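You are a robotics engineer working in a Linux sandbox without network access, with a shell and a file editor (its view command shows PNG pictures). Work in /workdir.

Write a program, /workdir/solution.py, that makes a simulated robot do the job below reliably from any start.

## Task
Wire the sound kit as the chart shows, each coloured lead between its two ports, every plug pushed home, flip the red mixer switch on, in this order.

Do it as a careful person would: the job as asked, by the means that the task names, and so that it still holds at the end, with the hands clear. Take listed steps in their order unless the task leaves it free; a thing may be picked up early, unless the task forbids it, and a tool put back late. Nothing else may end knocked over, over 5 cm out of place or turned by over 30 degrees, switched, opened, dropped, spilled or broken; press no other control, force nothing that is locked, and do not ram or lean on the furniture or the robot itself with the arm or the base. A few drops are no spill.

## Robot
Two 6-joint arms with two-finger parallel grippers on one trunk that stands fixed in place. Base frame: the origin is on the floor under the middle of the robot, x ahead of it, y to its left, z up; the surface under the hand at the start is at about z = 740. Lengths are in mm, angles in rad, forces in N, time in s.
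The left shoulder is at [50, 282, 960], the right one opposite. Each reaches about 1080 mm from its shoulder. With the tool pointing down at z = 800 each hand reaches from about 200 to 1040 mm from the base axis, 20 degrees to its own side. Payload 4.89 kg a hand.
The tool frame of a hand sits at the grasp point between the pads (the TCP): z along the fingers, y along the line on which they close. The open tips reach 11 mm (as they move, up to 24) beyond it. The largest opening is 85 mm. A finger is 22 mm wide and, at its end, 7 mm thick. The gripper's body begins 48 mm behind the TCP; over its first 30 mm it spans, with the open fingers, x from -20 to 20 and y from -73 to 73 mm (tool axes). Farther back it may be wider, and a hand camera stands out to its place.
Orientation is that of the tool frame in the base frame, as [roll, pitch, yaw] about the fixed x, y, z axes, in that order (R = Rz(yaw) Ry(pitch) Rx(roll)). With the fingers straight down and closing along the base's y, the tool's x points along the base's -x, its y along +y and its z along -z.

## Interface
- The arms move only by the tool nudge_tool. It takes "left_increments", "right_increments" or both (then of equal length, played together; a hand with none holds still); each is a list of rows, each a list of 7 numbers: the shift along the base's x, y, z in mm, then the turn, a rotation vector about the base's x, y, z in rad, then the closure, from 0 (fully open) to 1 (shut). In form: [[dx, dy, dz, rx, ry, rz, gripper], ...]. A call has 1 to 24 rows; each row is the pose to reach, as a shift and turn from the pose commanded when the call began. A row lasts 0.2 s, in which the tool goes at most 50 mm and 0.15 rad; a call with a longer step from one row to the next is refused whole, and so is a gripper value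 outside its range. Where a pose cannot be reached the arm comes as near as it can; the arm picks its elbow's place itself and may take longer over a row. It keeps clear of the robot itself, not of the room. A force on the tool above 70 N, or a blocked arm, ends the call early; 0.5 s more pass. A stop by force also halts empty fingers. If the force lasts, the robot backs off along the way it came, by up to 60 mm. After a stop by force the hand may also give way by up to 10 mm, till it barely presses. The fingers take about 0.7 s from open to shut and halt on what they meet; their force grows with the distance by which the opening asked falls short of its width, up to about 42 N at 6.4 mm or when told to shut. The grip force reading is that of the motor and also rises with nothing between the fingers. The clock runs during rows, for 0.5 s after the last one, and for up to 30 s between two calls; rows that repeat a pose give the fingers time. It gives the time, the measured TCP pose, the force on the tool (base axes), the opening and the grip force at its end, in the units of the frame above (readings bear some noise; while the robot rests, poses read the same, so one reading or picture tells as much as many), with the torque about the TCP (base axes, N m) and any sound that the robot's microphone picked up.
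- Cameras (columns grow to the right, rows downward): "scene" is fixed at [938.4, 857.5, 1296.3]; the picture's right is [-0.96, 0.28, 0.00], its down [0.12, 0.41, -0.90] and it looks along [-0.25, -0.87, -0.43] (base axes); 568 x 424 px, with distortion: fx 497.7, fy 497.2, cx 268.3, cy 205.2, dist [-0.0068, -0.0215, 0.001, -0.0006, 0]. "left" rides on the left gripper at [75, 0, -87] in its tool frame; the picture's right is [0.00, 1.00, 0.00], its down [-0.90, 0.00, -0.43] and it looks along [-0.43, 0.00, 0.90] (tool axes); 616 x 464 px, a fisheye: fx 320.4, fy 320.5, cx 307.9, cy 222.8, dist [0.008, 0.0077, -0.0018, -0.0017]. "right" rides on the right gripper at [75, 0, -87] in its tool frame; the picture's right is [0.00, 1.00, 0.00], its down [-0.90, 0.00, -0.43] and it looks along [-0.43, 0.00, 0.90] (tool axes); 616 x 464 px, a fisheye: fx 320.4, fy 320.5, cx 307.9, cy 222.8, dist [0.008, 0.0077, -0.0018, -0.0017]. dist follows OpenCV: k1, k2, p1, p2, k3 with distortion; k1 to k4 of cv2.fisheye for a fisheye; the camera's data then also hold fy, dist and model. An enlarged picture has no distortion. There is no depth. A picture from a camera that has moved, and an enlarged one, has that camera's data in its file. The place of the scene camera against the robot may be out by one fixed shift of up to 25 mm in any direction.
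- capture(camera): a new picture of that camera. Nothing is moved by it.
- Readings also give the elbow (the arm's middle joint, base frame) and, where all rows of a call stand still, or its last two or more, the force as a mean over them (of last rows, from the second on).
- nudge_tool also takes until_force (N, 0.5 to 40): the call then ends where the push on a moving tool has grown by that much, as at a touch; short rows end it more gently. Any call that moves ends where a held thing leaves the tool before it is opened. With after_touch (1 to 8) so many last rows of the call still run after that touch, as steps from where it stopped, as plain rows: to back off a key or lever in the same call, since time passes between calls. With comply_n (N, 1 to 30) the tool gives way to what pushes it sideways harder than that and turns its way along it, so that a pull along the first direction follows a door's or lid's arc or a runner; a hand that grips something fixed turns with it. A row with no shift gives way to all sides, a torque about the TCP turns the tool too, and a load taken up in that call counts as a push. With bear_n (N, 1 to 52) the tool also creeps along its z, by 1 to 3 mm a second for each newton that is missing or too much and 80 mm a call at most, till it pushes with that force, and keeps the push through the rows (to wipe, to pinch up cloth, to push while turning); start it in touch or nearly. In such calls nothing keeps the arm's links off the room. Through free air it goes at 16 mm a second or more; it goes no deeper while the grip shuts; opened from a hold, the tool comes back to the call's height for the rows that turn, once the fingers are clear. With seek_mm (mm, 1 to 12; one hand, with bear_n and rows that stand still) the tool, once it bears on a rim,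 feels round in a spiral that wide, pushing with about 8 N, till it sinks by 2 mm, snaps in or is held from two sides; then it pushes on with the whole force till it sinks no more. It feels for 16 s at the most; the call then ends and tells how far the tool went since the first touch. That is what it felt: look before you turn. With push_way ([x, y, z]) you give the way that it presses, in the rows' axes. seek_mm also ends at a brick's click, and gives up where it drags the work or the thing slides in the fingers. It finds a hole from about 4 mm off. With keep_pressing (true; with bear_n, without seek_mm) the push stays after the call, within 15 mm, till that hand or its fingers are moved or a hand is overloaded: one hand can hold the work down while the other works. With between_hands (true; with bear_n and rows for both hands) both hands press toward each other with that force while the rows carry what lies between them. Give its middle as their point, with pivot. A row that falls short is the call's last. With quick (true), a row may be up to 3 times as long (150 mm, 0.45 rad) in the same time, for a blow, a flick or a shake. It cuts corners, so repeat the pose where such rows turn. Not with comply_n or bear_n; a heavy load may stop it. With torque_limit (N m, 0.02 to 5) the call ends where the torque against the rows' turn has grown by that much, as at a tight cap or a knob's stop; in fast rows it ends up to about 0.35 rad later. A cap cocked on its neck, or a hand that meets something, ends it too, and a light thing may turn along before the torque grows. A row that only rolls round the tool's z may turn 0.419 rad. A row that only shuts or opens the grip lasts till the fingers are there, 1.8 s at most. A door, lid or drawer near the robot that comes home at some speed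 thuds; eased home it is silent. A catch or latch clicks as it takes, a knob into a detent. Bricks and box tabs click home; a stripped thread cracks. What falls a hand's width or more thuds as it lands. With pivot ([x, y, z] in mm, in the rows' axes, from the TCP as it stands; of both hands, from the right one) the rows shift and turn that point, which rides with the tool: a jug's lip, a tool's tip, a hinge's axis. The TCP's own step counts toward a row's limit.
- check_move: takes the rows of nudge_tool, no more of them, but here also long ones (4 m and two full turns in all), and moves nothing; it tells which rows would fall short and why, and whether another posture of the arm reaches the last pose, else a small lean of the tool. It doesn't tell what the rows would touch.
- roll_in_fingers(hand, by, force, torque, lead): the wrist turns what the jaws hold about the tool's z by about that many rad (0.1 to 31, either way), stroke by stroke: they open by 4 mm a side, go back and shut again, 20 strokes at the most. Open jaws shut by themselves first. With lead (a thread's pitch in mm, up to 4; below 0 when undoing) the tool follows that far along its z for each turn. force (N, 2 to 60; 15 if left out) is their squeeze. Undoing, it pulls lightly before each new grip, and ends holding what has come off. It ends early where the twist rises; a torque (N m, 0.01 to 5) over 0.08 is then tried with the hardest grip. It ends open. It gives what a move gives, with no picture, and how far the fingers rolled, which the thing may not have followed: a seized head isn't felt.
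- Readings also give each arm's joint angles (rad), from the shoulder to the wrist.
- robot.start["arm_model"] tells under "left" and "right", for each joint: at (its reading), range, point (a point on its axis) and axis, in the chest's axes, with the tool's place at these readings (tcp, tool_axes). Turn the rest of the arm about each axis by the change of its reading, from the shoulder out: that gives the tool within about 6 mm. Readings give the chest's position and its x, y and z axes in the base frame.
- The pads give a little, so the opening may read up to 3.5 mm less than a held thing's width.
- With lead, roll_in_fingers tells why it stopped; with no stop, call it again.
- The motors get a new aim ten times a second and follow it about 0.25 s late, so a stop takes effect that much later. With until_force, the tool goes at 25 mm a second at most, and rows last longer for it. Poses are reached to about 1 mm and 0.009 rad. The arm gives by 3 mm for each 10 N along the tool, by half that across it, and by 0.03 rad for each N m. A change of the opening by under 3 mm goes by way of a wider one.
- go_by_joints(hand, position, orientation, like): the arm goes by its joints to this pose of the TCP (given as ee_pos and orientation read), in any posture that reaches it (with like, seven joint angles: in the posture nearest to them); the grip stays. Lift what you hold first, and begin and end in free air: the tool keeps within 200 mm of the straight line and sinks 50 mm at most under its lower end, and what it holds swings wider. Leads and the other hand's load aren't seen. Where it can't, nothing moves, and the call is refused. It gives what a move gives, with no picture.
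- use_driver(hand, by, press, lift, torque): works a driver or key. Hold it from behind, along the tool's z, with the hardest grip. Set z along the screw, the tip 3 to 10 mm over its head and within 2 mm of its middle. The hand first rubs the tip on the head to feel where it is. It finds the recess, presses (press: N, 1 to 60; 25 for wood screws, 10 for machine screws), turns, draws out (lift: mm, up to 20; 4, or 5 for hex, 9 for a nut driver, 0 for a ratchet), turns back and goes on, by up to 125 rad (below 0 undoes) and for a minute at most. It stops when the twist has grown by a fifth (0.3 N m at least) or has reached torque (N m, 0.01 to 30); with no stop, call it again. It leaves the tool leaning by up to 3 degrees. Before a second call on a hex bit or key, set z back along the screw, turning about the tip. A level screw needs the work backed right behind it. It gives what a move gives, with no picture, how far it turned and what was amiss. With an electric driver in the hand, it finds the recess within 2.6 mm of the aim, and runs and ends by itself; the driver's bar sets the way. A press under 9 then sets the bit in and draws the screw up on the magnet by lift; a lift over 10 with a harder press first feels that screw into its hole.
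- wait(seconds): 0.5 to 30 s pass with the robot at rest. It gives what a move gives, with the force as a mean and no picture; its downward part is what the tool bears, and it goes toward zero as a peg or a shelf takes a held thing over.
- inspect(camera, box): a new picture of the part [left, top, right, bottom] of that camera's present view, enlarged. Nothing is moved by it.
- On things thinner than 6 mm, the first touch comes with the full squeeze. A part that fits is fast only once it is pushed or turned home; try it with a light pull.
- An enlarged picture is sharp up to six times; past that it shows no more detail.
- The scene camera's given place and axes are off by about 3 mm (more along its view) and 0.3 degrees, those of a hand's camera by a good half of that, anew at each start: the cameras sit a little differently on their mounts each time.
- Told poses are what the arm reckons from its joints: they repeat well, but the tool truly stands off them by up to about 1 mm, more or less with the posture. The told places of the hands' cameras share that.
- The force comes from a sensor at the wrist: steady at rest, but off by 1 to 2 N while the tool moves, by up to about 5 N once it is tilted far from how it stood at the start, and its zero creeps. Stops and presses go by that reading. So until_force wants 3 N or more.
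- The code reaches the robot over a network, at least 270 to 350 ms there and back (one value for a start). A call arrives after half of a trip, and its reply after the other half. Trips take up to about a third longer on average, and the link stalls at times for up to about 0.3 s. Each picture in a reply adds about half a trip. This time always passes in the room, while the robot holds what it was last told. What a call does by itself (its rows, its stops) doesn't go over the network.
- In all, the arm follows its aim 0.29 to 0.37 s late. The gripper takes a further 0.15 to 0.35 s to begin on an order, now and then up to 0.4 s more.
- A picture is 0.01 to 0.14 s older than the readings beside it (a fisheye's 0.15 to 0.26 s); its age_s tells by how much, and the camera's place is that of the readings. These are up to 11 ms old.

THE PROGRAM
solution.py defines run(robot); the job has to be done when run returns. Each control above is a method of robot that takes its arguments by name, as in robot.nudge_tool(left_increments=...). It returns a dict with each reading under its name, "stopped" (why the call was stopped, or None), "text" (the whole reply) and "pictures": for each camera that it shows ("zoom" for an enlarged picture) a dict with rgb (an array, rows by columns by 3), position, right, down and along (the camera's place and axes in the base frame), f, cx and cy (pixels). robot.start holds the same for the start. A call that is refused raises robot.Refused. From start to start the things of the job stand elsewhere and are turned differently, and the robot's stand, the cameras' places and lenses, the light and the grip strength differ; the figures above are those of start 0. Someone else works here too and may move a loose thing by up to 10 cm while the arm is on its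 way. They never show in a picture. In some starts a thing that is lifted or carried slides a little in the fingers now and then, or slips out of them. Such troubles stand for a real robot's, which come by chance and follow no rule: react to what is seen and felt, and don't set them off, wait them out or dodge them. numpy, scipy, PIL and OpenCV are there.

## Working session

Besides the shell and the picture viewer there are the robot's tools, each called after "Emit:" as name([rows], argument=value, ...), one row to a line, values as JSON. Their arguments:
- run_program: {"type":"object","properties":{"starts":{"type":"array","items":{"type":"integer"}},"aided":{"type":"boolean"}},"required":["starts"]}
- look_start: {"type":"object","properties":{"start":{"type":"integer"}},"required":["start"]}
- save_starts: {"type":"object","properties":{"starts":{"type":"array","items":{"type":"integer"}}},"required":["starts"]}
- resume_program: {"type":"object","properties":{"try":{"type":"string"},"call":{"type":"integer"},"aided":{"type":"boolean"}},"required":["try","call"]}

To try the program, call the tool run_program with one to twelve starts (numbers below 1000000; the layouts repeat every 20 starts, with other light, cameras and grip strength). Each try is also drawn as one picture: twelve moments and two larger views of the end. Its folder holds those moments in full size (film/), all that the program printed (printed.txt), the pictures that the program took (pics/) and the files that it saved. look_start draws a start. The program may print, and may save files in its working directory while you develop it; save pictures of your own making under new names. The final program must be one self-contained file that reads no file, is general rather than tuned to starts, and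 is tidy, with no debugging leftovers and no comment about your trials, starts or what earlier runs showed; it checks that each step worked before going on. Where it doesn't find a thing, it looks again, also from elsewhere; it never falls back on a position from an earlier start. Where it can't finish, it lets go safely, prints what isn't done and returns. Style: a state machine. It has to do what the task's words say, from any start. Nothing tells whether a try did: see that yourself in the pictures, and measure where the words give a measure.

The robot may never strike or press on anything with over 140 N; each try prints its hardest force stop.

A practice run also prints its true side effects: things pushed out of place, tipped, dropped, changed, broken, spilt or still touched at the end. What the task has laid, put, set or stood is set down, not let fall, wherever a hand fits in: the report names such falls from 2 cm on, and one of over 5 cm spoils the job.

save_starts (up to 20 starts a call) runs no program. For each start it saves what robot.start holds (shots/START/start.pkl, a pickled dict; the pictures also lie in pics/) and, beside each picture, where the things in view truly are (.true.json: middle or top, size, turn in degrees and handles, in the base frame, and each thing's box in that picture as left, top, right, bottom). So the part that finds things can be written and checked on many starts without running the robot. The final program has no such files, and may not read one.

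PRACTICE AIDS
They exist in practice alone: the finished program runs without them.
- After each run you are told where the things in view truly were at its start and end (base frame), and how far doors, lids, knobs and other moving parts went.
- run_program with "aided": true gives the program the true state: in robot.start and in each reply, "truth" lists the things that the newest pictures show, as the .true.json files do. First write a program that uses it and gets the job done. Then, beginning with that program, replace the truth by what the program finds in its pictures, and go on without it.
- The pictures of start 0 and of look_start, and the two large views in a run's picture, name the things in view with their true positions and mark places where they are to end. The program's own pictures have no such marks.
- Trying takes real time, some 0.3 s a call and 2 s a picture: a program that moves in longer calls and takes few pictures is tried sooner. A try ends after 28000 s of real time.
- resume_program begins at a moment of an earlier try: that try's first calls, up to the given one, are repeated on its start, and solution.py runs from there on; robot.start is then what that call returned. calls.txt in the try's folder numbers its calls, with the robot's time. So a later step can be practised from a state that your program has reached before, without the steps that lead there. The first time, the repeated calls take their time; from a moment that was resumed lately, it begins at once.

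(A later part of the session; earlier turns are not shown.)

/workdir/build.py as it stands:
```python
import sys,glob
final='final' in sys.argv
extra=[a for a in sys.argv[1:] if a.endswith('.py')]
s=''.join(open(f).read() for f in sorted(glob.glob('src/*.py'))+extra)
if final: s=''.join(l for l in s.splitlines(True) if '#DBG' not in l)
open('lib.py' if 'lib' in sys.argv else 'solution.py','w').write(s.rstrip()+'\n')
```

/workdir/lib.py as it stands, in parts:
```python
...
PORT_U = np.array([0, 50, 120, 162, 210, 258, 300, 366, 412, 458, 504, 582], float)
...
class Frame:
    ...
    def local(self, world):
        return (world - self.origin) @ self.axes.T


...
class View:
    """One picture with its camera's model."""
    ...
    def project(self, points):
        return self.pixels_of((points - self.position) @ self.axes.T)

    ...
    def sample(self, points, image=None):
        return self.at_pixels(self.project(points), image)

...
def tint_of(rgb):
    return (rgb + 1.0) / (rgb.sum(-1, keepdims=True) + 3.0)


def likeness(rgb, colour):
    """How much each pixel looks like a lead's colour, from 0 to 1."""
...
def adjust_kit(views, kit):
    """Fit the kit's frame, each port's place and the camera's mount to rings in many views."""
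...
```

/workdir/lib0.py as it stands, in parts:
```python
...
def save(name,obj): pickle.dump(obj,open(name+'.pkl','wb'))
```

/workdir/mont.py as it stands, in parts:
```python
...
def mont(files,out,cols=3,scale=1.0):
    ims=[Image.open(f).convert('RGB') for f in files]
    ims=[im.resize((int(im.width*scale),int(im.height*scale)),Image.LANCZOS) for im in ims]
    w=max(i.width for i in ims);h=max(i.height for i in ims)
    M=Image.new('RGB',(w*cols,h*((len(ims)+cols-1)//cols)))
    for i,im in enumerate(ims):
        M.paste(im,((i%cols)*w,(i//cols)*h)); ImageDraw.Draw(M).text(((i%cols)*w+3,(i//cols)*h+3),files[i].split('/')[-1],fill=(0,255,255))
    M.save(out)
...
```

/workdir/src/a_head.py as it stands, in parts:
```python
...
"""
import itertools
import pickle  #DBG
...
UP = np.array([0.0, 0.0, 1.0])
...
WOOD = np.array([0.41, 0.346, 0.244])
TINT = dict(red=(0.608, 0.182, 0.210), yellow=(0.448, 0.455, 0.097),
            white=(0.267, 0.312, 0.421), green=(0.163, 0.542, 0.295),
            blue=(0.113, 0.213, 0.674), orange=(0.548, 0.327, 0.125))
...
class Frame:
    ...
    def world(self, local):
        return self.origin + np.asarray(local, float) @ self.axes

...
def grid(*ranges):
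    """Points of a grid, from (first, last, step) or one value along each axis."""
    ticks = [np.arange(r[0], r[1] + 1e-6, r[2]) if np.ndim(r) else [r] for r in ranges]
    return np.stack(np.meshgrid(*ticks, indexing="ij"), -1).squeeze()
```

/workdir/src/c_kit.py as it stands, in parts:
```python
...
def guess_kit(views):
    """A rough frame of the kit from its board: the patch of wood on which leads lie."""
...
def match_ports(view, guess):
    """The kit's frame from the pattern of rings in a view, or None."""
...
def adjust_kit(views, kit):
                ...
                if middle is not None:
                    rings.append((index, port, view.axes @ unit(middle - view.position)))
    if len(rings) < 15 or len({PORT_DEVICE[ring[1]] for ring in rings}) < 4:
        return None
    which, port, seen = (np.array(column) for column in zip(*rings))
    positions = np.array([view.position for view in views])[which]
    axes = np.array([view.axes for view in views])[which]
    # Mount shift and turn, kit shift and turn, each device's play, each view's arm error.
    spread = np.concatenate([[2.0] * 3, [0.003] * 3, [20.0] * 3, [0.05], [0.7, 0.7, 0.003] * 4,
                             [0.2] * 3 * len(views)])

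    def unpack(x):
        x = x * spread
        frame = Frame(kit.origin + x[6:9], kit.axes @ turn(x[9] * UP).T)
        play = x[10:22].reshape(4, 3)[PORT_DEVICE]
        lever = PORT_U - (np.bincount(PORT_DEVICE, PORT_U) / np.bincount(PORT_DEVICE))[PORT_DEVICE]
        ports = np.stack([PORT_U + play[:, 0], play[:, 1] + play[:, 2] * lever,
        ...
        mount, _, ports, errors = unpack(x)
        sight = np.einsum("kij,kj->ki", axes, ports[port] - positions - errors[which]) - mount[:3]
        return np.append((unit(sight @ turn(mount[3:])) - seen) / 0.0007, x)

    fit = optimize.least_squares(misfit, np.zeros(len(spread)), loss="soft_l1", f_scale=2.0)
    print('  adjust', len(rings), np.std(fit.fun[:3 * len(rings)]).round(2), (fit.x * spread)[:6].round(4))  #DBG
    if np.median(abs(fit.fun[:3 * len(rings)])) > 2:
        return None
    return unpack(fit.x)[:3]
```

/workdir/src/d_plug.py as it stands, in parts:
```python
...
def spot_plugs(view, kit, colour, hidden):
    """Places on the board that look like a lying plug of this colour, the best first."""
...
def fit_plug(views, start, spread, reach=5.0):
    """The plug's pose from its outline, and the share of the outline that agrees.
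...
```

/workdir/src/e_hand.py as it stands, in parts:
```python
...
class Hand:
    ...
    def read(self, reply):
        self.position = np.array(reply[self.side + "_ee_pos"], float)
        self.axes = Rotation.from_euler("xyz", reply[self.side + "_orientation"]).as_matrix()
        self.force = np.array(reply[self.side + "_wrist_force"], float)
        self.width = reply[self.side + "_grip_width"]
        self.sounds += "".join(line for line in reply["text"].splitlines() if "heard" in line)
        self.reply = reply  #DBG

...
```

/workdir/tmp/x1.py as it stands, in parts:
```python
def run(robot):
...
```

```bash
cd /workdir && cat runs/008_start*/printed.txt | head -30; python3 build.py lib; cat > tmp/t2.py <<'E'
import sys; sys.path.insert(0,'.')
from lib import *
import glob,time
for f in sorted(glob.glob('runs/008_start*/out.pkl')):
    d=pickle.load(open(f,'rb'))
    kit=Frame(*d['kit'])
    views=[View(p['picture']) for p in d['pics']]
    t=time.time()
    r=adjust_kit(views,kit)
    print(f,time.time()-t)
    if r is None: print('none'); continue
    m,fr,ports=r
    print(' origin',fr.origin.round(1),'yaw',np.degrees(np.arctan2(fr.axes[0,1],fr.axes[0,0])).round(2))
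    print(' ports',(fr.local(ports)-np.stack([PORT_U,0*PORT_U,0*PORT_U+32],-1))[:,:2].round(1).T)
    for t in d['truth']:
        print('   ',{k:v for k,v in t.items() if k!='box'}) if f.endswith('start0/out.pkl') else None
E
python3 tmp/t2.py
```

```text
  adjust 25 0.27 [-2.6622  1.1826  2.9157 -0.0034  0.0038  0.003 ]
runs/008_start0/out.pkl 0.7643389701843262
 origin [998.6 169.6 748.5] yaw -138.15
 ports [[-0.1 -0.1 -0.1 -0.1 -0.1 -0.1 -0.1 -0.  -0.  -0.  -0.   0.2]
 [ 0.   0.   0.1  0.1  0.1  0.1  0.1 -0.2 -0.2 -0.1 -0.1  0. ]]
    {'name': 'red lead', 'centre': [701.0, 147.0, 752.0], 'corners': [[735.0, 70.0, 756.0], [774.0, 104.0, 756.0], [678.0, 207.0, 751.0], [644.0, 176.0, 751.0]], 'top_z': 756.0}
    {'name': 'red plug', 'centre': [796.0, 80.0, 756.0], 'size': [14.0, 14.0, 70.0], 'yaw': -138.0, 'tilt': 90, 'foot_top_z': [749.0, 763.0]}
    {'name': 'red plug', 'centre': [757.0, 45.0, 756.0], 'size': [14.0, 14.0, 70.0], 'yaw': -138.0, 'tilt': 90, 'foot_top_z': [749.0, 763.0]}
    {'name': 'yellow lead', 'centre': [867.0, 297.0, 752.0], 'corners': [[902.0, 219.0, 756.0], [940.0, 254.0, 756.0], [849.0, 358.0, 751.0], [815.0, 325.0, 751.0]], 'top_z': 756.0}
    {'name': 'yellow plug', 'centre': [962.0, 229.0, 756.0], 'size': [14.0, 14.0, 70.0], 'yaw': -138.0, 'tilt': 90, 'foot_top_z': [749.0, 763.0]}
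    {'name': 'yellow plug', 'centre': [924.0, 195.0, 756.0], 'size': [14.0, 14.0, 70.0], 'yaw': -138.0, 'tilt': 90, 'foot_top_z': [749.0, 763.0]}
    {'name': 'blue lead', 'centre': [534.0, -2.0, 752.0], 'corners': [[568.0, -80.0, 755.0], [607.0, -45.0, 755.0], [506.0, 58.0, 751.0], [478.0, 27.0, 751.0]], 'top_z': 755.0}
    {'name': 'blue plug', 'centre': [624.0, -64.0, 755.0], 'size': [12.0, 12.0, 54.0], 'yaw': -138.0, 'tilt': 90, 'foot_top_z': [749.0, 761.0]}
    {'name': 'blue plug', 'centre': [585.0, -99.0, 755.0], 'size': [12.0, 12.0, 54.0], 'yaw': -138.0, 'tilt': 90, 'foot_top_z': [749.0, 761.0]}
    {'name': 'white lead', 'centre': [784.0, 222.0, 752.0], 'corners': [[818.0, 145.0, 756.0], [857.0, 179.0, 756.0], [761.0, 279.0, 751.0], [731.0, 246.0, 751.0]], 'top_z': 756.0}
    {'name': 'white plug', 'centre': [879.0, 155.0, 756.0], 'size': [14.0, 14.0, 70.0], 'yaw': -138.0, 'tilt': 90, 'foot_top_z': [749.0, 763.0]}
    {'name': 'white plug', 'centre': [841.0, 120.0, 756.0], 'size': [14.0, 14.0, 70.0], 'yaw': -138.0, 'tilt': 90, 'foot_top_z': [749.0, 763.0]}
    {'name': 'green lead', 'centre': [451.0, -78.0, 752.0], 'corners': [[485.0, -155.0, 756.0], [524.0, -120.0, 756.0], [428.0, -21.0, 751.0], [397.0, -53.0, 751.0]], 'top_z': 756.0}
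    {'name': 'green plug', 'centre': [546.0, -145.0, 756.0], 'size': [14.0, 14.0, 70.0], 'yaw': -138.0, 'tilt': 90, 'foot_top_z': [749.0, 763.0]}
    {'name': 'green plug', 'centre': [507.0, -179.0, 756.0], 'size': [14.0, 14.0, 70.0], 'yaw': -138.0, 'tilt': 90, 'foot_top_z': [749.0, 763.0]}
    {'name': 'orange lead', 'centre': [617.0, 72.0, 752.0], 'corners': [[652.0, -5.0, 755.0], [690.0, 30.0, 755.0], [599.0, 134.0, 751.0], [565.0, 101.0, 751.0]], 'top_z': 755.0}
  adjust 24 0.17 [-9.8500e-02 -1.4740e-01 -6.5964e+00 -7.0000e-04  3.4000e-03  1.6000e-03]
runs/008_start18/out.pkl 0.6960456371307373
 origin [995.8 151.7 747.8] yaw -142.45
 ports [[ 0.1  0.1  0.1  0.1  0.1  0.1  0.1 -0.1 -0.1 -0.1 -0.1 -0.1]
 [-0.1 -0.   0.1  0.1  0.   0.  -0.  -0.  -0.  -0.  -0.   0. ]]
  adjust 24 0.18 [-6.7650e-01  6.4860e-01 -2.0297e+00  1.7000e-03  0.0000e+00  0.0000e+00]
runs/008_start3/out.pkl 0.7320711612701416
 origin [1021.3  275.1  748.2] yaw -138.28
 ports [[ 0.1  0.1  0.1  0.1  0.1  0.1  0.1 -0.1 -0.1 -0.1 -0.1 -0. ]
 [ 0.   0.   0.   0.   0.   0.1  0.1 -0.1 -0.1 -0.1 -0.1  0. ]]
  adjust 25 0.43 [ 7.190e-01  1.348e-01 -5.007e-01  5.000e-04 -8.000e-04 -6.000e-03]
runs/008_start5/out.pkl 0.6425414085388184
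 origin [945.8 223.4 748.6] yaw -134.29
 ports [[ 0.3  0.3  0.   0.   0.   0.   0.  -0.1 -0.1 -0.1 -0.1 -0.3]
 [ 0.1  0.1  0.   0.1  0.1  0.1  0.1 -0.1 -0.1 -0.1 -0.1 -0.1]]
  adjust 23 0.17 [ 2.4768e+00  1.1059e+00 -3.9044e+00  1.6000e-03  1.3000e-03 -1.1000e-03]
runs/008_start7/out.pkl 0.605140209197998
 origin [942.9 234.7 748. ] yaw -136.11
 ports [[-0.  -0.  -0.1 -0.1 -0.1 -0.1 -0.1  0.1  0.1  0.1  0.1  0. ]
 [ 0.   0.   0.   0.1  0.1  0.1  0.1 -0.1 -0.1 -0.1 -0.1 -0. ]]
  adjust 24 0.12 [-1.0897e+00  6.3000e-03  3.6000e-03  9.0000e-04  5.0000e-04 -8.0000e-04]
runs/008_start8/out.pkl 0.644097089767456
 origin [943.1 231.1 748.6] yaw -130.25
 ports [[-0.1 -0.1 -0.  -0.  -0.  -0.  -0.   0.   0.   0.   0.   0.1]
 [ 0.   0.   0.   0.  -0.  -0.  -0.1 -0.1 -0.1 -0.1 -0.1  0.1]]
```

```bash
cd /workdir && sed -i 's/spread = np.concatenate(\[\[2.0\] \* 3, \[0.003\] \* 3,/spread = np.concatenate([[2.0, 2.0, 4.0], [0.003] * 3,/' src/c_kit.py && python3 build.py lib && cat > tmp/t2.py <<'E'
import sys; sys.path.insert(0,'.')
from lib import *
import glob,time
np.set_printoptions(linewidth=200,suppress=True)
for f in sorted(glob.glob('runs/008_start*/out.pkl')):
    d=pickle.load(open(f,'rb'))
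    kit=Frame(*d['kit'])
    views=[View(p['picture']) for p in d['pics']]
    r=adjust_kit(views,kit)
    m,fr,ports=r
    P=np.array([fr.local(np.array(t['centre'])) for t in d['truth'] if 'plug' in t['name'] and t['size'][0]==14])
    P=P[np.argsort(P[:,0])]
    print(f,(P[:,0]-[0,52,112,164,224,276,560,612][:len(P)]).mean().round(2),P[:,1].mean().round(2),P[:,2].mean().round(2), np.polyfit(P[:,0],P[:,1],1)[0].round(4))
E
python3 tmp/t2.py; cat mont.py
```

```text
  adjust 25 0.27 [-2.6759  1.115   2.9829 -0.0035  0.0038  0.003 ]
runs/008_start0/out.pkl -13.07 -68.42 7.61 0.0013
  adjust 24 0.17 [-0.0782 -0.0595 -6.6843 -0.0006  0.0033  0.0016]
runs/008_start18/out.pkl -10.77 -67.5 8.09 0.0001
  adjust 24 0.18 [-0.6658  0.701  -2.0819  0.0017 -0.      0.    ]
runs/008_start3/out.pkl -12.16 -69.18 7.77 -0.0002
  adjust 25 0.43 [ 0.7218  0.1507 -0.5168  0.0005 -0.0008 -0.006 ]
runs/008_start5/out.pkl -8.94 -67.32 7.38 -0.0004
  adjust 23 0.16 [ 2.4964  1.1845 -3.9825  0.0016  0.0012 -0.0011]
runs/008_start7/out.pkl -11.59 -69.13 7.86 0.0008
  adjust 24 0.12 [-1.0898  0.0062  0.0037  0.0009  0.0005 -0.0008]
runs/008_start8/out.pkl -10.63 -69.8 7.35 -0.0001
import sys
from PIL import Image, ImageDraw
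def mont(files,out,cols=3,scale=1.0):
    ims=[Image.open(f).convert('RGB') for f in files]
    ims=[im.resize((int(im.width*scale),int(im.height*scale)),Image.LANCZOS) for im in ims]
    w=max(i.width for i in ims);h=max(i.height for i in ims)
    M=Image.new('RGB',(w*cols,h*((len(ims)+cols-1)//cols)))
    for i,im in enumerate(ims):
        M.paste(im,((i%cols)*w,(i//cols)*h)); ImageDraw.Draw(M).text(((i%cols)*w+3,(i//cols)*h+3),files[i].split('/')[-1],fill=(0,255,255))
    M.save(out)
if __name__=='__main__': mont(sys.argv[4:],sys.argv[1],int(sys.argv[2]),float(sys.argv[3]))
```

```bash
cd /workdir && ls runs/006_start0 runs/006_start0/pics | head -40; python3 - <<'E'
import pickle,numpy as np
from PIL import Image
d=pickle.load(open('runs/006_start0/out.pkl','rb'))
for i,(t,r,p) in enumerate(d['out']):
    print(i,t,p['rgb'].shape)
    Image.fromarray(p['rgb']).save(f'tmp/v{i}.png')
E
python3 mont.py tmp/m.png 3 0.8 tmp/v0.png tmp/v1.png tmp/v2.png tmp/v3.png tmp/v4.png tmp/v6.png
```

```text
runs/006_start0:
calls.txt
film
film.png
out.pkl
pics
printed.txt
solution.py

runs/006_start0/pics:
000_left.json
000_left.png
000_right.json
000_right.png
000_scene.json
000_scene.png
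004_left.json
004_left.png
006_left.json
006_left.png
007_zoom.json
007_zoom.png
010_left.json
010_left.png
012_left.json
012_left.png
015_left.json
015_left.png
017_zoom.json
017_zoom.png
020_zoom.json
020_zoom.png
022_zoom.json
022_zoom.png
025_zoom.json
025_zoom.png
0 front (464, 616, 3)
1 chartw (464, 616, 3)
2 chart (616, 616, 3)
3 top (464, 616, 3)
4 top (464, 616, 3)
5 top (464, 616, 3)
6 near448 (616, 616, 3)
7 near336 (616, 616, 3)
8 near164 (616, 616, 3)
9 near52 (616, 616, 3)
```

View /workdir/tmp/m.png

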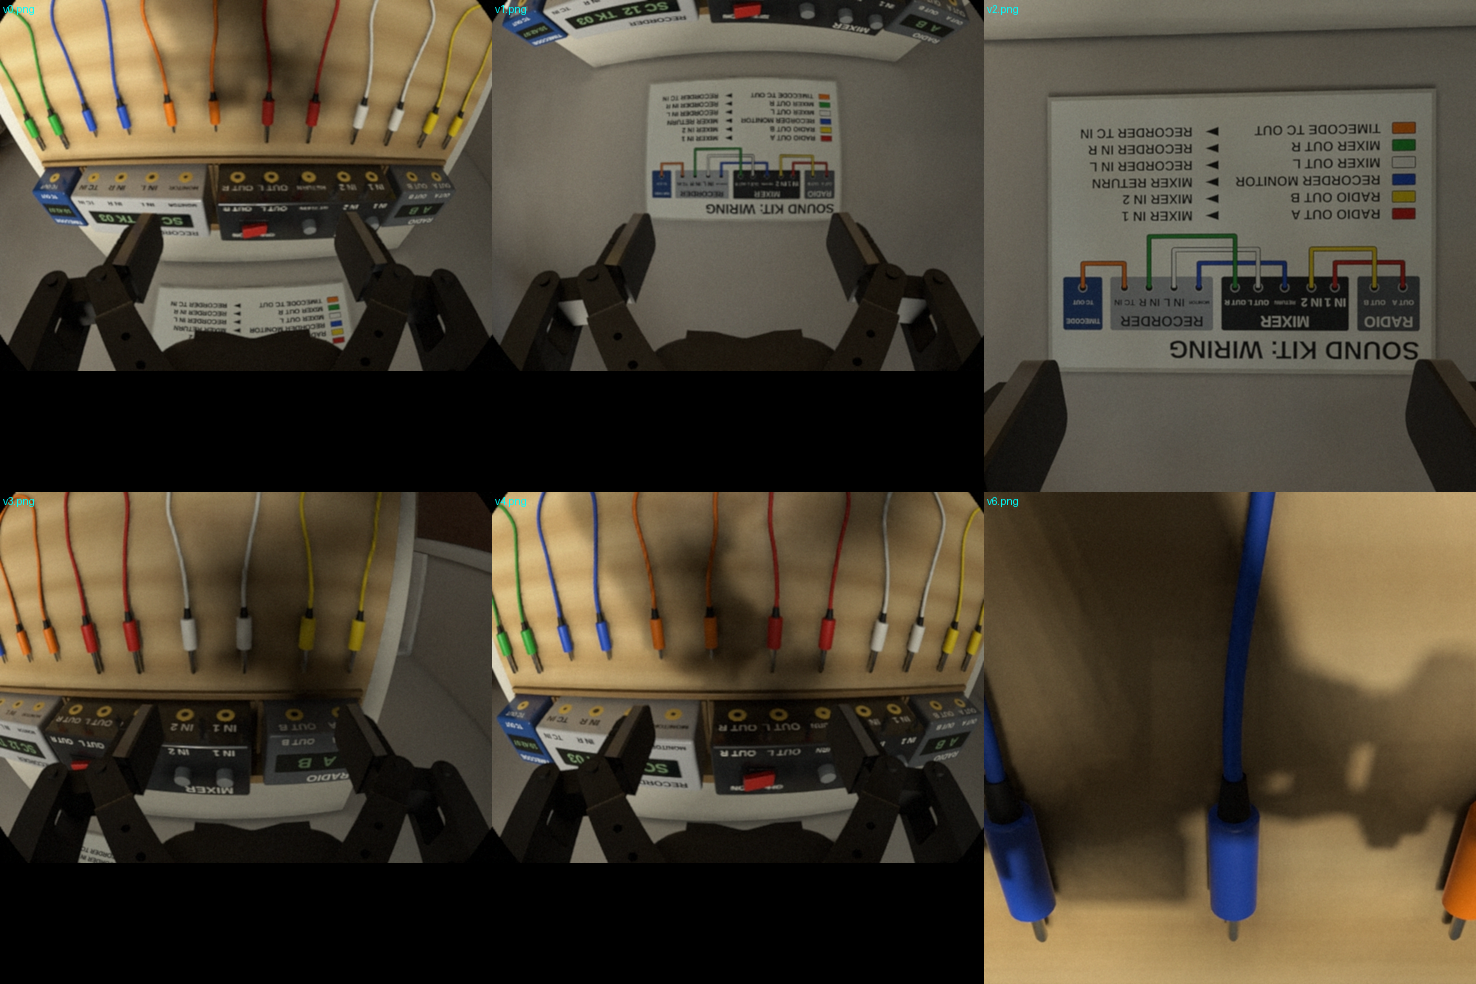

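```bash
cd /workdir && cat >> src/c_kit.py <<'E'
def wood_tint(view, kit):
    """The board's colour in this light, as shares of red, green and blue."""
    rgb = view.sample(kit.world(grid((0, 580, 5), (-180, -30, 5), 0))).reshape(-1, 3) * WOOD
    return np.median(tint_of(rgb[rgb.sum(1) >= np.median(rgb.sum(1))]), 0)


def read_chart(view, kit):
    """The two ports that each colour joins in the chart's diagram, or None.

    Its lines leave the twelve ports at the kit's own spacing. The white line does not stand
    out on the paper: it joins the two ports that no coloured line leaves.
    """
    colours = [colour for colour in TINT if colour != "white"]
    gaps = list(itertools.combinations(range(len(PORT_U)), 2))
    wall, votes = grid((-50, 630, 0.5), 250, (-20, 400, 1)), collections.Counter()
    for slant in (0, -0.02, 0.02):
        rgb = view.sample(kit.world(wall + slant * wall[..., :1] * UP))
        paint = np.array([likeness(rgb, colour) for colour in colours]) * (rgb.mean(-1) > 8)
        paint = ndimage.uniform_filter(paint, (1, 3, 3))
        for row in np.moveaxis(paint, 2, 0):
            stubs = []
            for colour, line in zip(colours, row):
                runs = [run for run, in ndimage.find_objects(ndimage.label(line > 0.4)[0])]
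                stubs += [((run.start + run.stop) / 2, colour) for run in runs
                          if run.stop - run.start < 20]
            if sorted(colour for _, colour in stubs) != sorted(colours * 2):
                continue
            places, order = zip(*sorted(stubs))
            misfits = [np.polyfit(places, np.delete(PORT_U, gap), 2, full=True)[1][0]
                       for gap in gaps]
            if min(misfits) < 150:
                order = list(order)
                for port in gaps[np.argmin(misfits)]:
                    order.insert(port, "white")
                votes[tuple(order)] += 1
    print('  chart', votes)  #DBG
    if not votes or max(votes.values()) < max(3, 0.8 * sum(votes.values())):
        return None
    return list(votes.most_common(1)[0][0])


E
python3 - <<'E'
s=open('/workdir/src/c_kit.py').read()
s=s.replace('''    return unpack(fit.x)[:3]


def wood''','''    return unpack(fit.x)[:3]


def wood''')
open('/workdir/src/c_kit.py','w').write(s)
s=open('/workdir/src/a_head.py').read()
s=s.replace('import itertools','import collections\nimport itertools')
open('/workdir/src/a_head.py','w').write(s)
E
python3 build.py lib; cat > tmp/t3.py <<'E'
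import sys; sys.path.insert(0,'.')
from lib import *
import glob,time
np.set_printoptions(linewidth=200,suppress=True)
for f in sorted(glob.glob('runs/006_start*/out.pkl')):
    d=pickle.load(open(f,'rb'))
    s=f.split('start')[1].split('/')[0]
    st=pickle.load(open(f'shots/{s}/start.pkl','rb'))
    g=guess_kit([View(p) for p in st['pictures'].values()])
    v=View(d['out'][0][2]); k=match_ports(v,g)
    w=wood_tint(v,k)
    t=time.time()
    r=read_chart(View(d['out'][2][2],w),k)
    print(s,w.round(3),r is not None,round(time.time()-t,1))
E
python3 tmp/t3.py
```

```text
  chart Counter({('red', 'yellow', 'red', 'yellow', 'blue', 'white', 'green', 'blue', 'white', 'green', 'orange', 'orange'): 51})
0 [0.413 0.349 0.237] True 1.3
  chart Counter({('red', 'yellow', 'red', 'yellow', 'blue', 'white', 'green', 'blue', 'white', 'green', 'orange', 'orange'): 55})
1 [0.404 0.345 0.25 ] True 1.2
  chart Counter({('red', 'yellow', 'red', 'yellow', 'blue', 'white', 'green', 'blue', 'white', 'green', 'orange', 'orange'): 57})
14 [0.415 0.346 0.24 ] True 1.1
  chart Counter({('red', 'yellow', 'red', 'yellow', 'blue', 'white', 'green', 'blue', 'white', 'green', 'orange', 'orange'): 56})
18 [0.413 0.344 0.243] True 1.0
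  chart Counter({('red', 'yellow', 'red', 'yellow', 'blue', 'white', 'green', 'blue', 'white', 'green', 'orange', 'orange'): 58})
2 [0.388 0.355 0.256] True 1.1
  chart Counter({('red', 'yellow', 'red', 'yellow', 'blue', 'white', 'green', 'blue', 'white', 'green', 'orange', 'orange'): 52})
3 [0.425 0.343 0.231] True 1.5
  chart Counter({('red', 'yellow', 'red', 'yellow', 'blue', 'white', 'green', 'blue', 'white', 'green', 'orange', 'orange'): 55})
4 [0.421 0.345 0.234] True 1.0
  chart Counter({('red', 'yellow', 'red', 'yellow', 'blue', 'white', 'green', 'blue', 'white', 'green', 'orange', 'orange'): 61})
5 [0.397 0.345 0.257] True 1.5
  chart Counter({('red', 'yellow', 'red', 'yellow', 'blue', 'white', 'green', 'blue', 'white', 'green', 'orange', 'orange'): 56})
6 [0.408 0.346 0.245] True 1.5
  chart Counter({('red', 'yellow', 'red', 'yellow', 'blue', 'white', 'green', 'blue', 'white', 'green', 'orange', 'orange'): 53})
7 [0.401 0.347 0.252] True 1.4
  chart Counter({('red', 'yellow', 'red', 'yellow', 'blue', 'white', 'green', 'blue', 'white', 'green', 'orange', 'orange'): 61})
8 [0.388 0.348 0.264] True 1.1
  chart Counter({('red', 'yellow', 'red', 'yellow', 'blue', 'white', 'green', 'blue', 'white', 'green', 'orange', 'orange'): 54})
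9 [0.405 0.345 0.25 ] True 1.1
```

```bash
cd /workdir && cat > tmp/t4.py <<'E'
import sys; sys.path.insert(0,'.')
from lib import *
import glob,time,json
np.set_printoptions(linewidth=200,suppress=True)
for f in sorted(glob.glob('runs/006_start*/out.pkl'))[:int(sys.argv[1])]:
    d=pickle.load(open(f,'rb'))
    s=f.split('start')[1].split('/')[0]
    st=pickle.load(open(f'shots/{s}/start.pkl','rb'))
    g=guess_kit([View(p) for p in st['pictures'].values()])
    v=View(d['out'][0][2]); k=match_ports(v,g)
    w=wood_tint(v,k)
    print(s)
    for c,i,j in [('blue',5,6),('orange',4,7),('white',3,8),('yellow',3,9),('red',4,None),('green',5,None)]:
        t=time.time()
        ps=spot_plugs(View(d['out'][i][2],w),k,c,[])
        t1=time.time()
        if j:
            vv=View(d['out'][j][2],w)
            p=min(ps,key=lambda p:np.linalg.norm(vv.project(p.front)-308))
            q,sh=fit_plug([vv],p,[5,5,3,.2,.1])
            print('  fit',c,k.local(q.front).round(1),(k.axes@q.way).round(3),round(sh,2),round(t1-t,2),round(time.time()-t1,2))
E
python3 tmp/t4.py 3
```

```text
0
   spot blue [435. -62.   6.] 0.0 0.97
   spot blue [487. -63.   6.] 0.0 0.9
   spot blue [550.  10.   6.] 270.0 0.42
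   spot blue [ 441. -134.    6.] 170.0 0.31
  fit blue [ 438.3 -135.3    5.7] [-0.039 -0.999 -0.021] 0.05 1.64 0.07
   spot orange [376. -61.   6.] 0.0 1.02
   spot orange [323. -60.   6.] 0.0 0.92
   spot orange [328.   9.   6.] 90.0 0.52
   spot orange [ 325. -146.    6.] 170.0 0.45
  fit orange [ 317.9 -139.8    7.7] [-0.055 -0.998 -0.005] 0.11 1.45 0.08
   spot white [100. -58.   7.] 0.0 0.98
   spot white [152. -58.   7.] 0.0 0.96
   spot white [ -52. -224.    7.] 180.0 0.68
   spot white [ -52. -223.    7.] 180.0 0.68
  fit white [151.  -63.3   8.7] [0.005 1.    0.023] 0.93 1.51 0.04
   spot yellow [-12. -60.   7.] 0.0 1.03
   spot yellow [ 39. -60.   7.] 0.0 0.88
   spot yellow [  34. -134.    7.] 190.0 0.43
   spot yellow [  -6. -134.    7.] 170.0 0.38
  fit yellow [  34.  -134.2    7.3] [ 0.039 -0.999 -0.014] 0.05 1.3 0.05
   spot red [212. -61.   7.] 0.0 1.0
   spot red [263. -60.   7.] 0.0 0.99
   spot red [ 276. -175.    7.] 20.0 0.33
   spot red [ 218. -134.    7.] 170.0 0.32
   spot green [548. -63.   7.] 0.0 0.85
   spot green [600. -63.   7.] 0.0 0.8
1
   spot blue [436. -62.   6.] 0.0 0.97
   spot blue [488. -63.   6.] 0.0 0.93
   spot blue [545.   9.   6.] 270.0 0.59
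   spot blue [ 442. -135.    6.] 170.0 0.31
  fit blue [ 439.7 -135.4    5.9] [-0.04  -0.999 -0.023] 0.05 1.56 0.07
   spot orange [376. -62.   6.] 0.0 1.03
   spot orange [325. -60.   6.] 0.0 1.02
   spot orange [ 326. -148.    6.] 170.0 0.49
   spot orange [ 371. -134.    6.] 190.0 0.41
  fit orange [ 327.4 -147.7    5.5] [ 0.273 -0.962  0.001] 0.0 1.32 0.05
   spot white [101. -59.   7.] 0.0 0.97
   spot white [153. -59.   7.] 0.0 0.95
   spot white [348.   9.   7.] 270.0 0.67
   spot white [ -43. -217.    7.] 80.0 0.48
  fit white [152.1 -63.3   8.6] [0.003 1.    0.024] 0.88 1.22 0.03
   spot yellow [-11. -61.   7.] 0.0 1.04
   spot yellow [ 40. -59.   7.] 0.0 0.93
   spot yellow [  -5. -134.    7.] 170.0 0.37
   spot yellow [  35. -134.    7.] 190.0 0.37
  fit yellow [  35.3 -135.1    6.7] [ 0.035 -0.999 -0.022] 0.11 1.23 0.05
   spot red [264. -62.   7.] 0.0 1.01
   spot red [212. -62.   7.] 0.0 0.99
   spot red [ 219. -135.    7.] 170.0 0.34
   spot red [ 277. -178.    7.] 20.0 0.32
   spot green [601. -63.   7.] 0.0 0.9
   spot green [548. -63.   7.] 0.0 0.86
14
   spot blue [490. -62.   6.] 0.0 0.97
   spot blue [438. -62.   6.] 0.0 0.96
   spot blue [547.  12.   6.] 280.0 0.36
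   spot blue [ 484. -133.    6.] 190.0 0.32
  fit blue [437.4 -61.4   5.5] [-0.005  0.999  0.049] 0.96 1.2 0.03
   spot orange [378. -60.   6.] 0.0 1.03
   spot orange [326. -60.   6.] 0.0 0.94
   spot orange [327.  10.   6.] 90.0 0.47
   spot orange [ 372. -134.    6.] 190.0 0.43
  fit orange [325.6 -62.6   6.4] [-0.007  0.999  0.036] 0.89 1.14 0.03
   spot white [154. -60.   7.] 0.0 0.97
   spot white [102. -63.   7.] 0.0 0.92
   spot white [349.  10.   7.] 270.0 0.62
   spot white [ -39. -208.    7.] 40.0 0.48
  fit white [153.4 -64.2   8. ] [-0.003  1.     0.025] 0.75 1.2 0.03
   spot yellow [-10. -63.   7.] 0.0 1.02
   spot yellow [ 41. -62.   7.] 0.0 1.01
   spot yellow [  -4. -136.    7.] 170.0 0.38
   spot yellow [  -9. -194.    7.] 30.0 0.32
  fit yellow [ 41.3 -64.3   8.2] [-0.007  1.     0.025] 1.0 1.13 0.03
   spot red [265. -62.   7.] 0.0 0.99
   spot red [214. -62.   7.] 0.0 0.99
   spot red [ 221. -135.    7.] 170.0 0.33
   spot red [ 202. -187.    7.] 340.0 0.33
   spot green [602. -62.   7.] 0.0 0.93
   spot green [550. -62.   7.] 0.0 0.82
```

```bash
cd /workdir && sed -n '/def run/,$p' runs/006_start0/solution.py; cat runs/007_start0/printed.txt | head -80
```

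```text
def run(robot):
    L=Arm(robot,'left'); Rr=Arm(robot,'right')
    T=robot.start['truth']
    P=[t for t in T if 'plug' in t['name']]
    a=np.array(sorted([t for t in P if 'yellow' in t['name']],key=lambda t:-t['centre'][0])[0]['centre']); 
    b=np.array(sorted([t for t in P if 'green' in t['name']],key=lambda t:t['centre'][0])[0]['centre'])
    u=(b-a)/np.linalg.norm(b-a); n=np.array([-u[1],u[0],0]); yaw=np.arctan2(n[1],n[0]); a[2]=749
    F=np.array([u,n,Z])
    def K(uu,nn,zz): return a+uu*u+nn*n+zz*Z
    Rr.go([350,-480,1120])
    out=[]
    def snap(tag,box=None,cam='left'):
        r=robot.inspect(camera=cam,box=box) if box else robot.capture(camera=cam)
        out.append((tag,L.last,list(r['pictures'].values())[0]))
    L.go(K(300,-60,200),tool_R(yaw,np.radians(20)),g=0,hold=2);snap('front')
    L.go(K(300,-30,300),tool_R(yaw,np.radians(65)),hold=2);snap('chartw');snap('chart',[168,60,448,340])
    for uu in [110,310,510]:
        L.go(K(uu,-20,150),tool_R(yaw,np.radians(5)),hold=2);snap('top')
    for uu in [448,336,164,52]:
        L.go(K(uu,-27,75),tool_R(yaw,np.radians(20)),hold=2);snap('near%d'%uu,[208,60,408,260])
    save('out',dict(a=a,F=F,out=out))
grip [448.6 -21.1  27.5] F [ 0.6 -0.   0.6] 12.1 False []
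0 0 [377.6  24.3  53.6] [377.7  36.6  53.1] F [ 1.2 -4.2  1.2] 12.1 False []
0 1 [377.4  24.   54.1] [377.8  36.7  53.5] F [ 1.5 -4.5 -0.1] 12.1 False []
STOPPED stopped in row 12 (left hand): the force on the tool changed by as much as was asked; the commanded pose now lies on the row's line, as far along as the tool got
0 -1 [377.   24.3  52.1] [377.7  30.8  52.8] F [ 0.3 -0.4  0.8] 12.1 True []
1 0 [377.6  23.8  52.5] [377.8  36.9  53.4] F [-0.3 -4.4  1.5] 12.1 False []
-1 0 [376.4  24.4  53. ] [377.2  36.8  53.3] F [ 2.2 -4.3  2.7] 12.1 False []
0 2 [377.7  24.2  55.1] [377.5  37.   53.6] F [ 0.8 -3.7  0. ] 12.1 False []
STOPPED stopped in row 10 (left hand): the force on the tool changed by as much as was asked; the commanded pose now lies on the row's line, as far along as the tool got
0 -2 [377.2  24.1  51.1] [377.1  29.5  50.8] F [ 1.5 -2.3  0.8] 12.1 True []
2 0 [379.   24.6  53.5] [378.   36.9  53.6] F [-3.4 -4.6  2.2] 12.1 False []
STOPPED stopped in row 12 (left hand): the force on the tool changed by as much as was asked; the commanded pose now lies on the row's line, as far along as the tool got
-2 0 [375.8  24.4  53.3] [376.1  31.7  53.3] F [ 2.2 -1.9  0.2] 12.1 True []
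STOPPED stopped in row 12 (left hand): the force on the tool changed by as much as was asked; the commanded pose now lies on the row's line, as far along as the tool got
0 3 [376.   24.1  56.4] [376.5  30.1  56.4] F [ 0.4 -1.2  0.8] 12.1 True []
STOPPED stopped in row 11 (left hand): the force on the tool changed by as much as was asked; the commanded pose now lies on the row's line, as far along as the tool got
0 -3 [377.3  24.9  50.3] [377.4  30.1  50.1] F [ 0.2 -1.6  0.8] 12.1 True []
STOPPED stopped in row 11 (left hand): the force on the tool changed by as much as was asked; the commanded pose now lies on the row's line, as far along as the tool got
3 0 [379.9  24.7  53. ] [380.4  30.2  53.7] F [ 0.2 -2.9  0.9] 12.1 True []
STOPPED stopped in row 12 (left hand): the force on the tool changed by as much as was asked; the commanded pose now lies on the row's line, as far along as the tool got
-3 0 [373.9  24.1  53.5] [375.8  30.9  52.8] F [ 2.3 -1.3  0.9] 12.1 True []
STOPPED stopped in row 9 (left hand): the force on the tool changed by as much as was asked; the commanded pose now lies on the row's line, as far along as the tool got
touch [378.7  30.3  51. ] F [-0.3 -1.4  1.4] 12.1 True []
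seek [377.4  45.5  53.6] F [ 0.5 -1.   0.8] 12.1 True ['the left tool went since the first touch: [10.6, -10.3, 2.2]', 'heard: snap']
stopped in row 3 (left hand): it sank and bears again, or is held from two sides; the commanded pose is now the measured one 125.8
more [377.4  45.6  53.8] F [ 1.3 -8.8  2.1] 12.1 False []
more [377.5  45.7  53.8] F [  1.2 -13.6   2.2] 12.1 False []
more [377.4  45.9  53.8] F [  2.3 -19.2   3.3] 12.1 False []
more [377.4  46.2  53.6] F [  0.9 -23.7   3.8] 12.1 False []
more [377.1  47.   53.2] F [  1.3 -29.6   5.2] 12.1 False []
back [377.4  44.4  52.6] F [-0.   4.  -0.1] 12.1 False []
open [377.5  44.5  52.6] F [-0.   0.1  0.3] 23.6 False []
```

```bash
cd /workdir && cat > tmp/t5.py <<'E'
import sys; sys.path.insert(0,'.')
from lib import *
from PIL import Image
fs=[]
for f in ['runs/005_start0/out.pkl','runs/007_start0/out.pkl']:
    d=pickle.load(open(f,'rb'))
    for i,(r,p) in enumerate(d):
        n=f'tmp/h{f[5:8]}_{i}.png'; Image.fromarray(p['rgb']).save(n); fs.append(n)
        print(n,p['rgb'].shape,r['left_grip_width'],np.round(r['left_ee_pos'],1))
from mont import mont
mont(fs[:12],'tmp/m.png',4,0.6)
E
python3 tmp/t5.py
```

```text
tmp/h005_0.png (464, 616, 3) 32.0 [905.4 215.  808.7]
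tmp/h005_1.png (616, 616, 3) 32.0 [905.3 214.7 776.6]
tmp/h005_2.png (616, 616, 3) 14.0 [905.3 214.7 776.6]
tmp/h005_3.png (616, 616, 3) 14.0 [905.4 214.8 800.8]
tmp/h005_4.png (464, 616, 3) 14.0 [905.4 214.8 800.8]
tmp/h005_5.png (616, 616, 3) 14.0 [815.8 134.2 801.3]
tmp/h005_6.png (464, 616, 3) 14.0 [815.8 134.2 801.3]
tmp/h005_7.png (424, 568, 3) 14.0 [815.8 134.2 801.3]
tmp/h005_8.png (616, 616, 3) 14.0 [833.1 114.2 800.9]
tmp/h005_9.png (616, 616, 3) 14.0 [858.8  85.9 801.4]
tmp/h005_10.png (616, 616, 3) 26.5 [854.1  89.6 840.9]
tmp/h005_11.png (464, 616, 3) 26.5 [854.1  89.6 840.9]
tmp/h005_12.png (464, 616, 3) 85.1 [860.4 192.  948.9]
tmp/h005_13.png (424, 568, 3) 85.1 [860.4 192.  948.9]
tmp/h007_0.png (616, 616, 3) 12.1 [614.1 -54.3 776.5]
tmp/h007_1.png (616, 616, 3) 12.1 [667.2  -7.  802.1]
tmp/h007_2.png (616, 616, 3) 12.1 [695.9 -39.1 802.4]
tmp/h007_3.png (616, 616, 3) 12.1 [701.9 -44.3 805.4]
tmp/h007_4.png (616, 616, 3) 12.1 [701.3 -44.9 799.1]
tmp/h007_5.png (616, 616, 3) 12.1 [699.1 -47.  802.7]
tmp/h007_6.png (616, 616, 3) 12.1 [697.3 -41.3 800.1]
tmp/h007_7.png (616, 616, 3) 12.1 [700.4 -45.9 800. ]
tmp/h007_8.png (616, 616, 3) 12.1 [712.7 -57.3 802.2]
tmp/h007_9.png (616, 616, 3) 23.6 [702.8 -47.4 841.9]
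```

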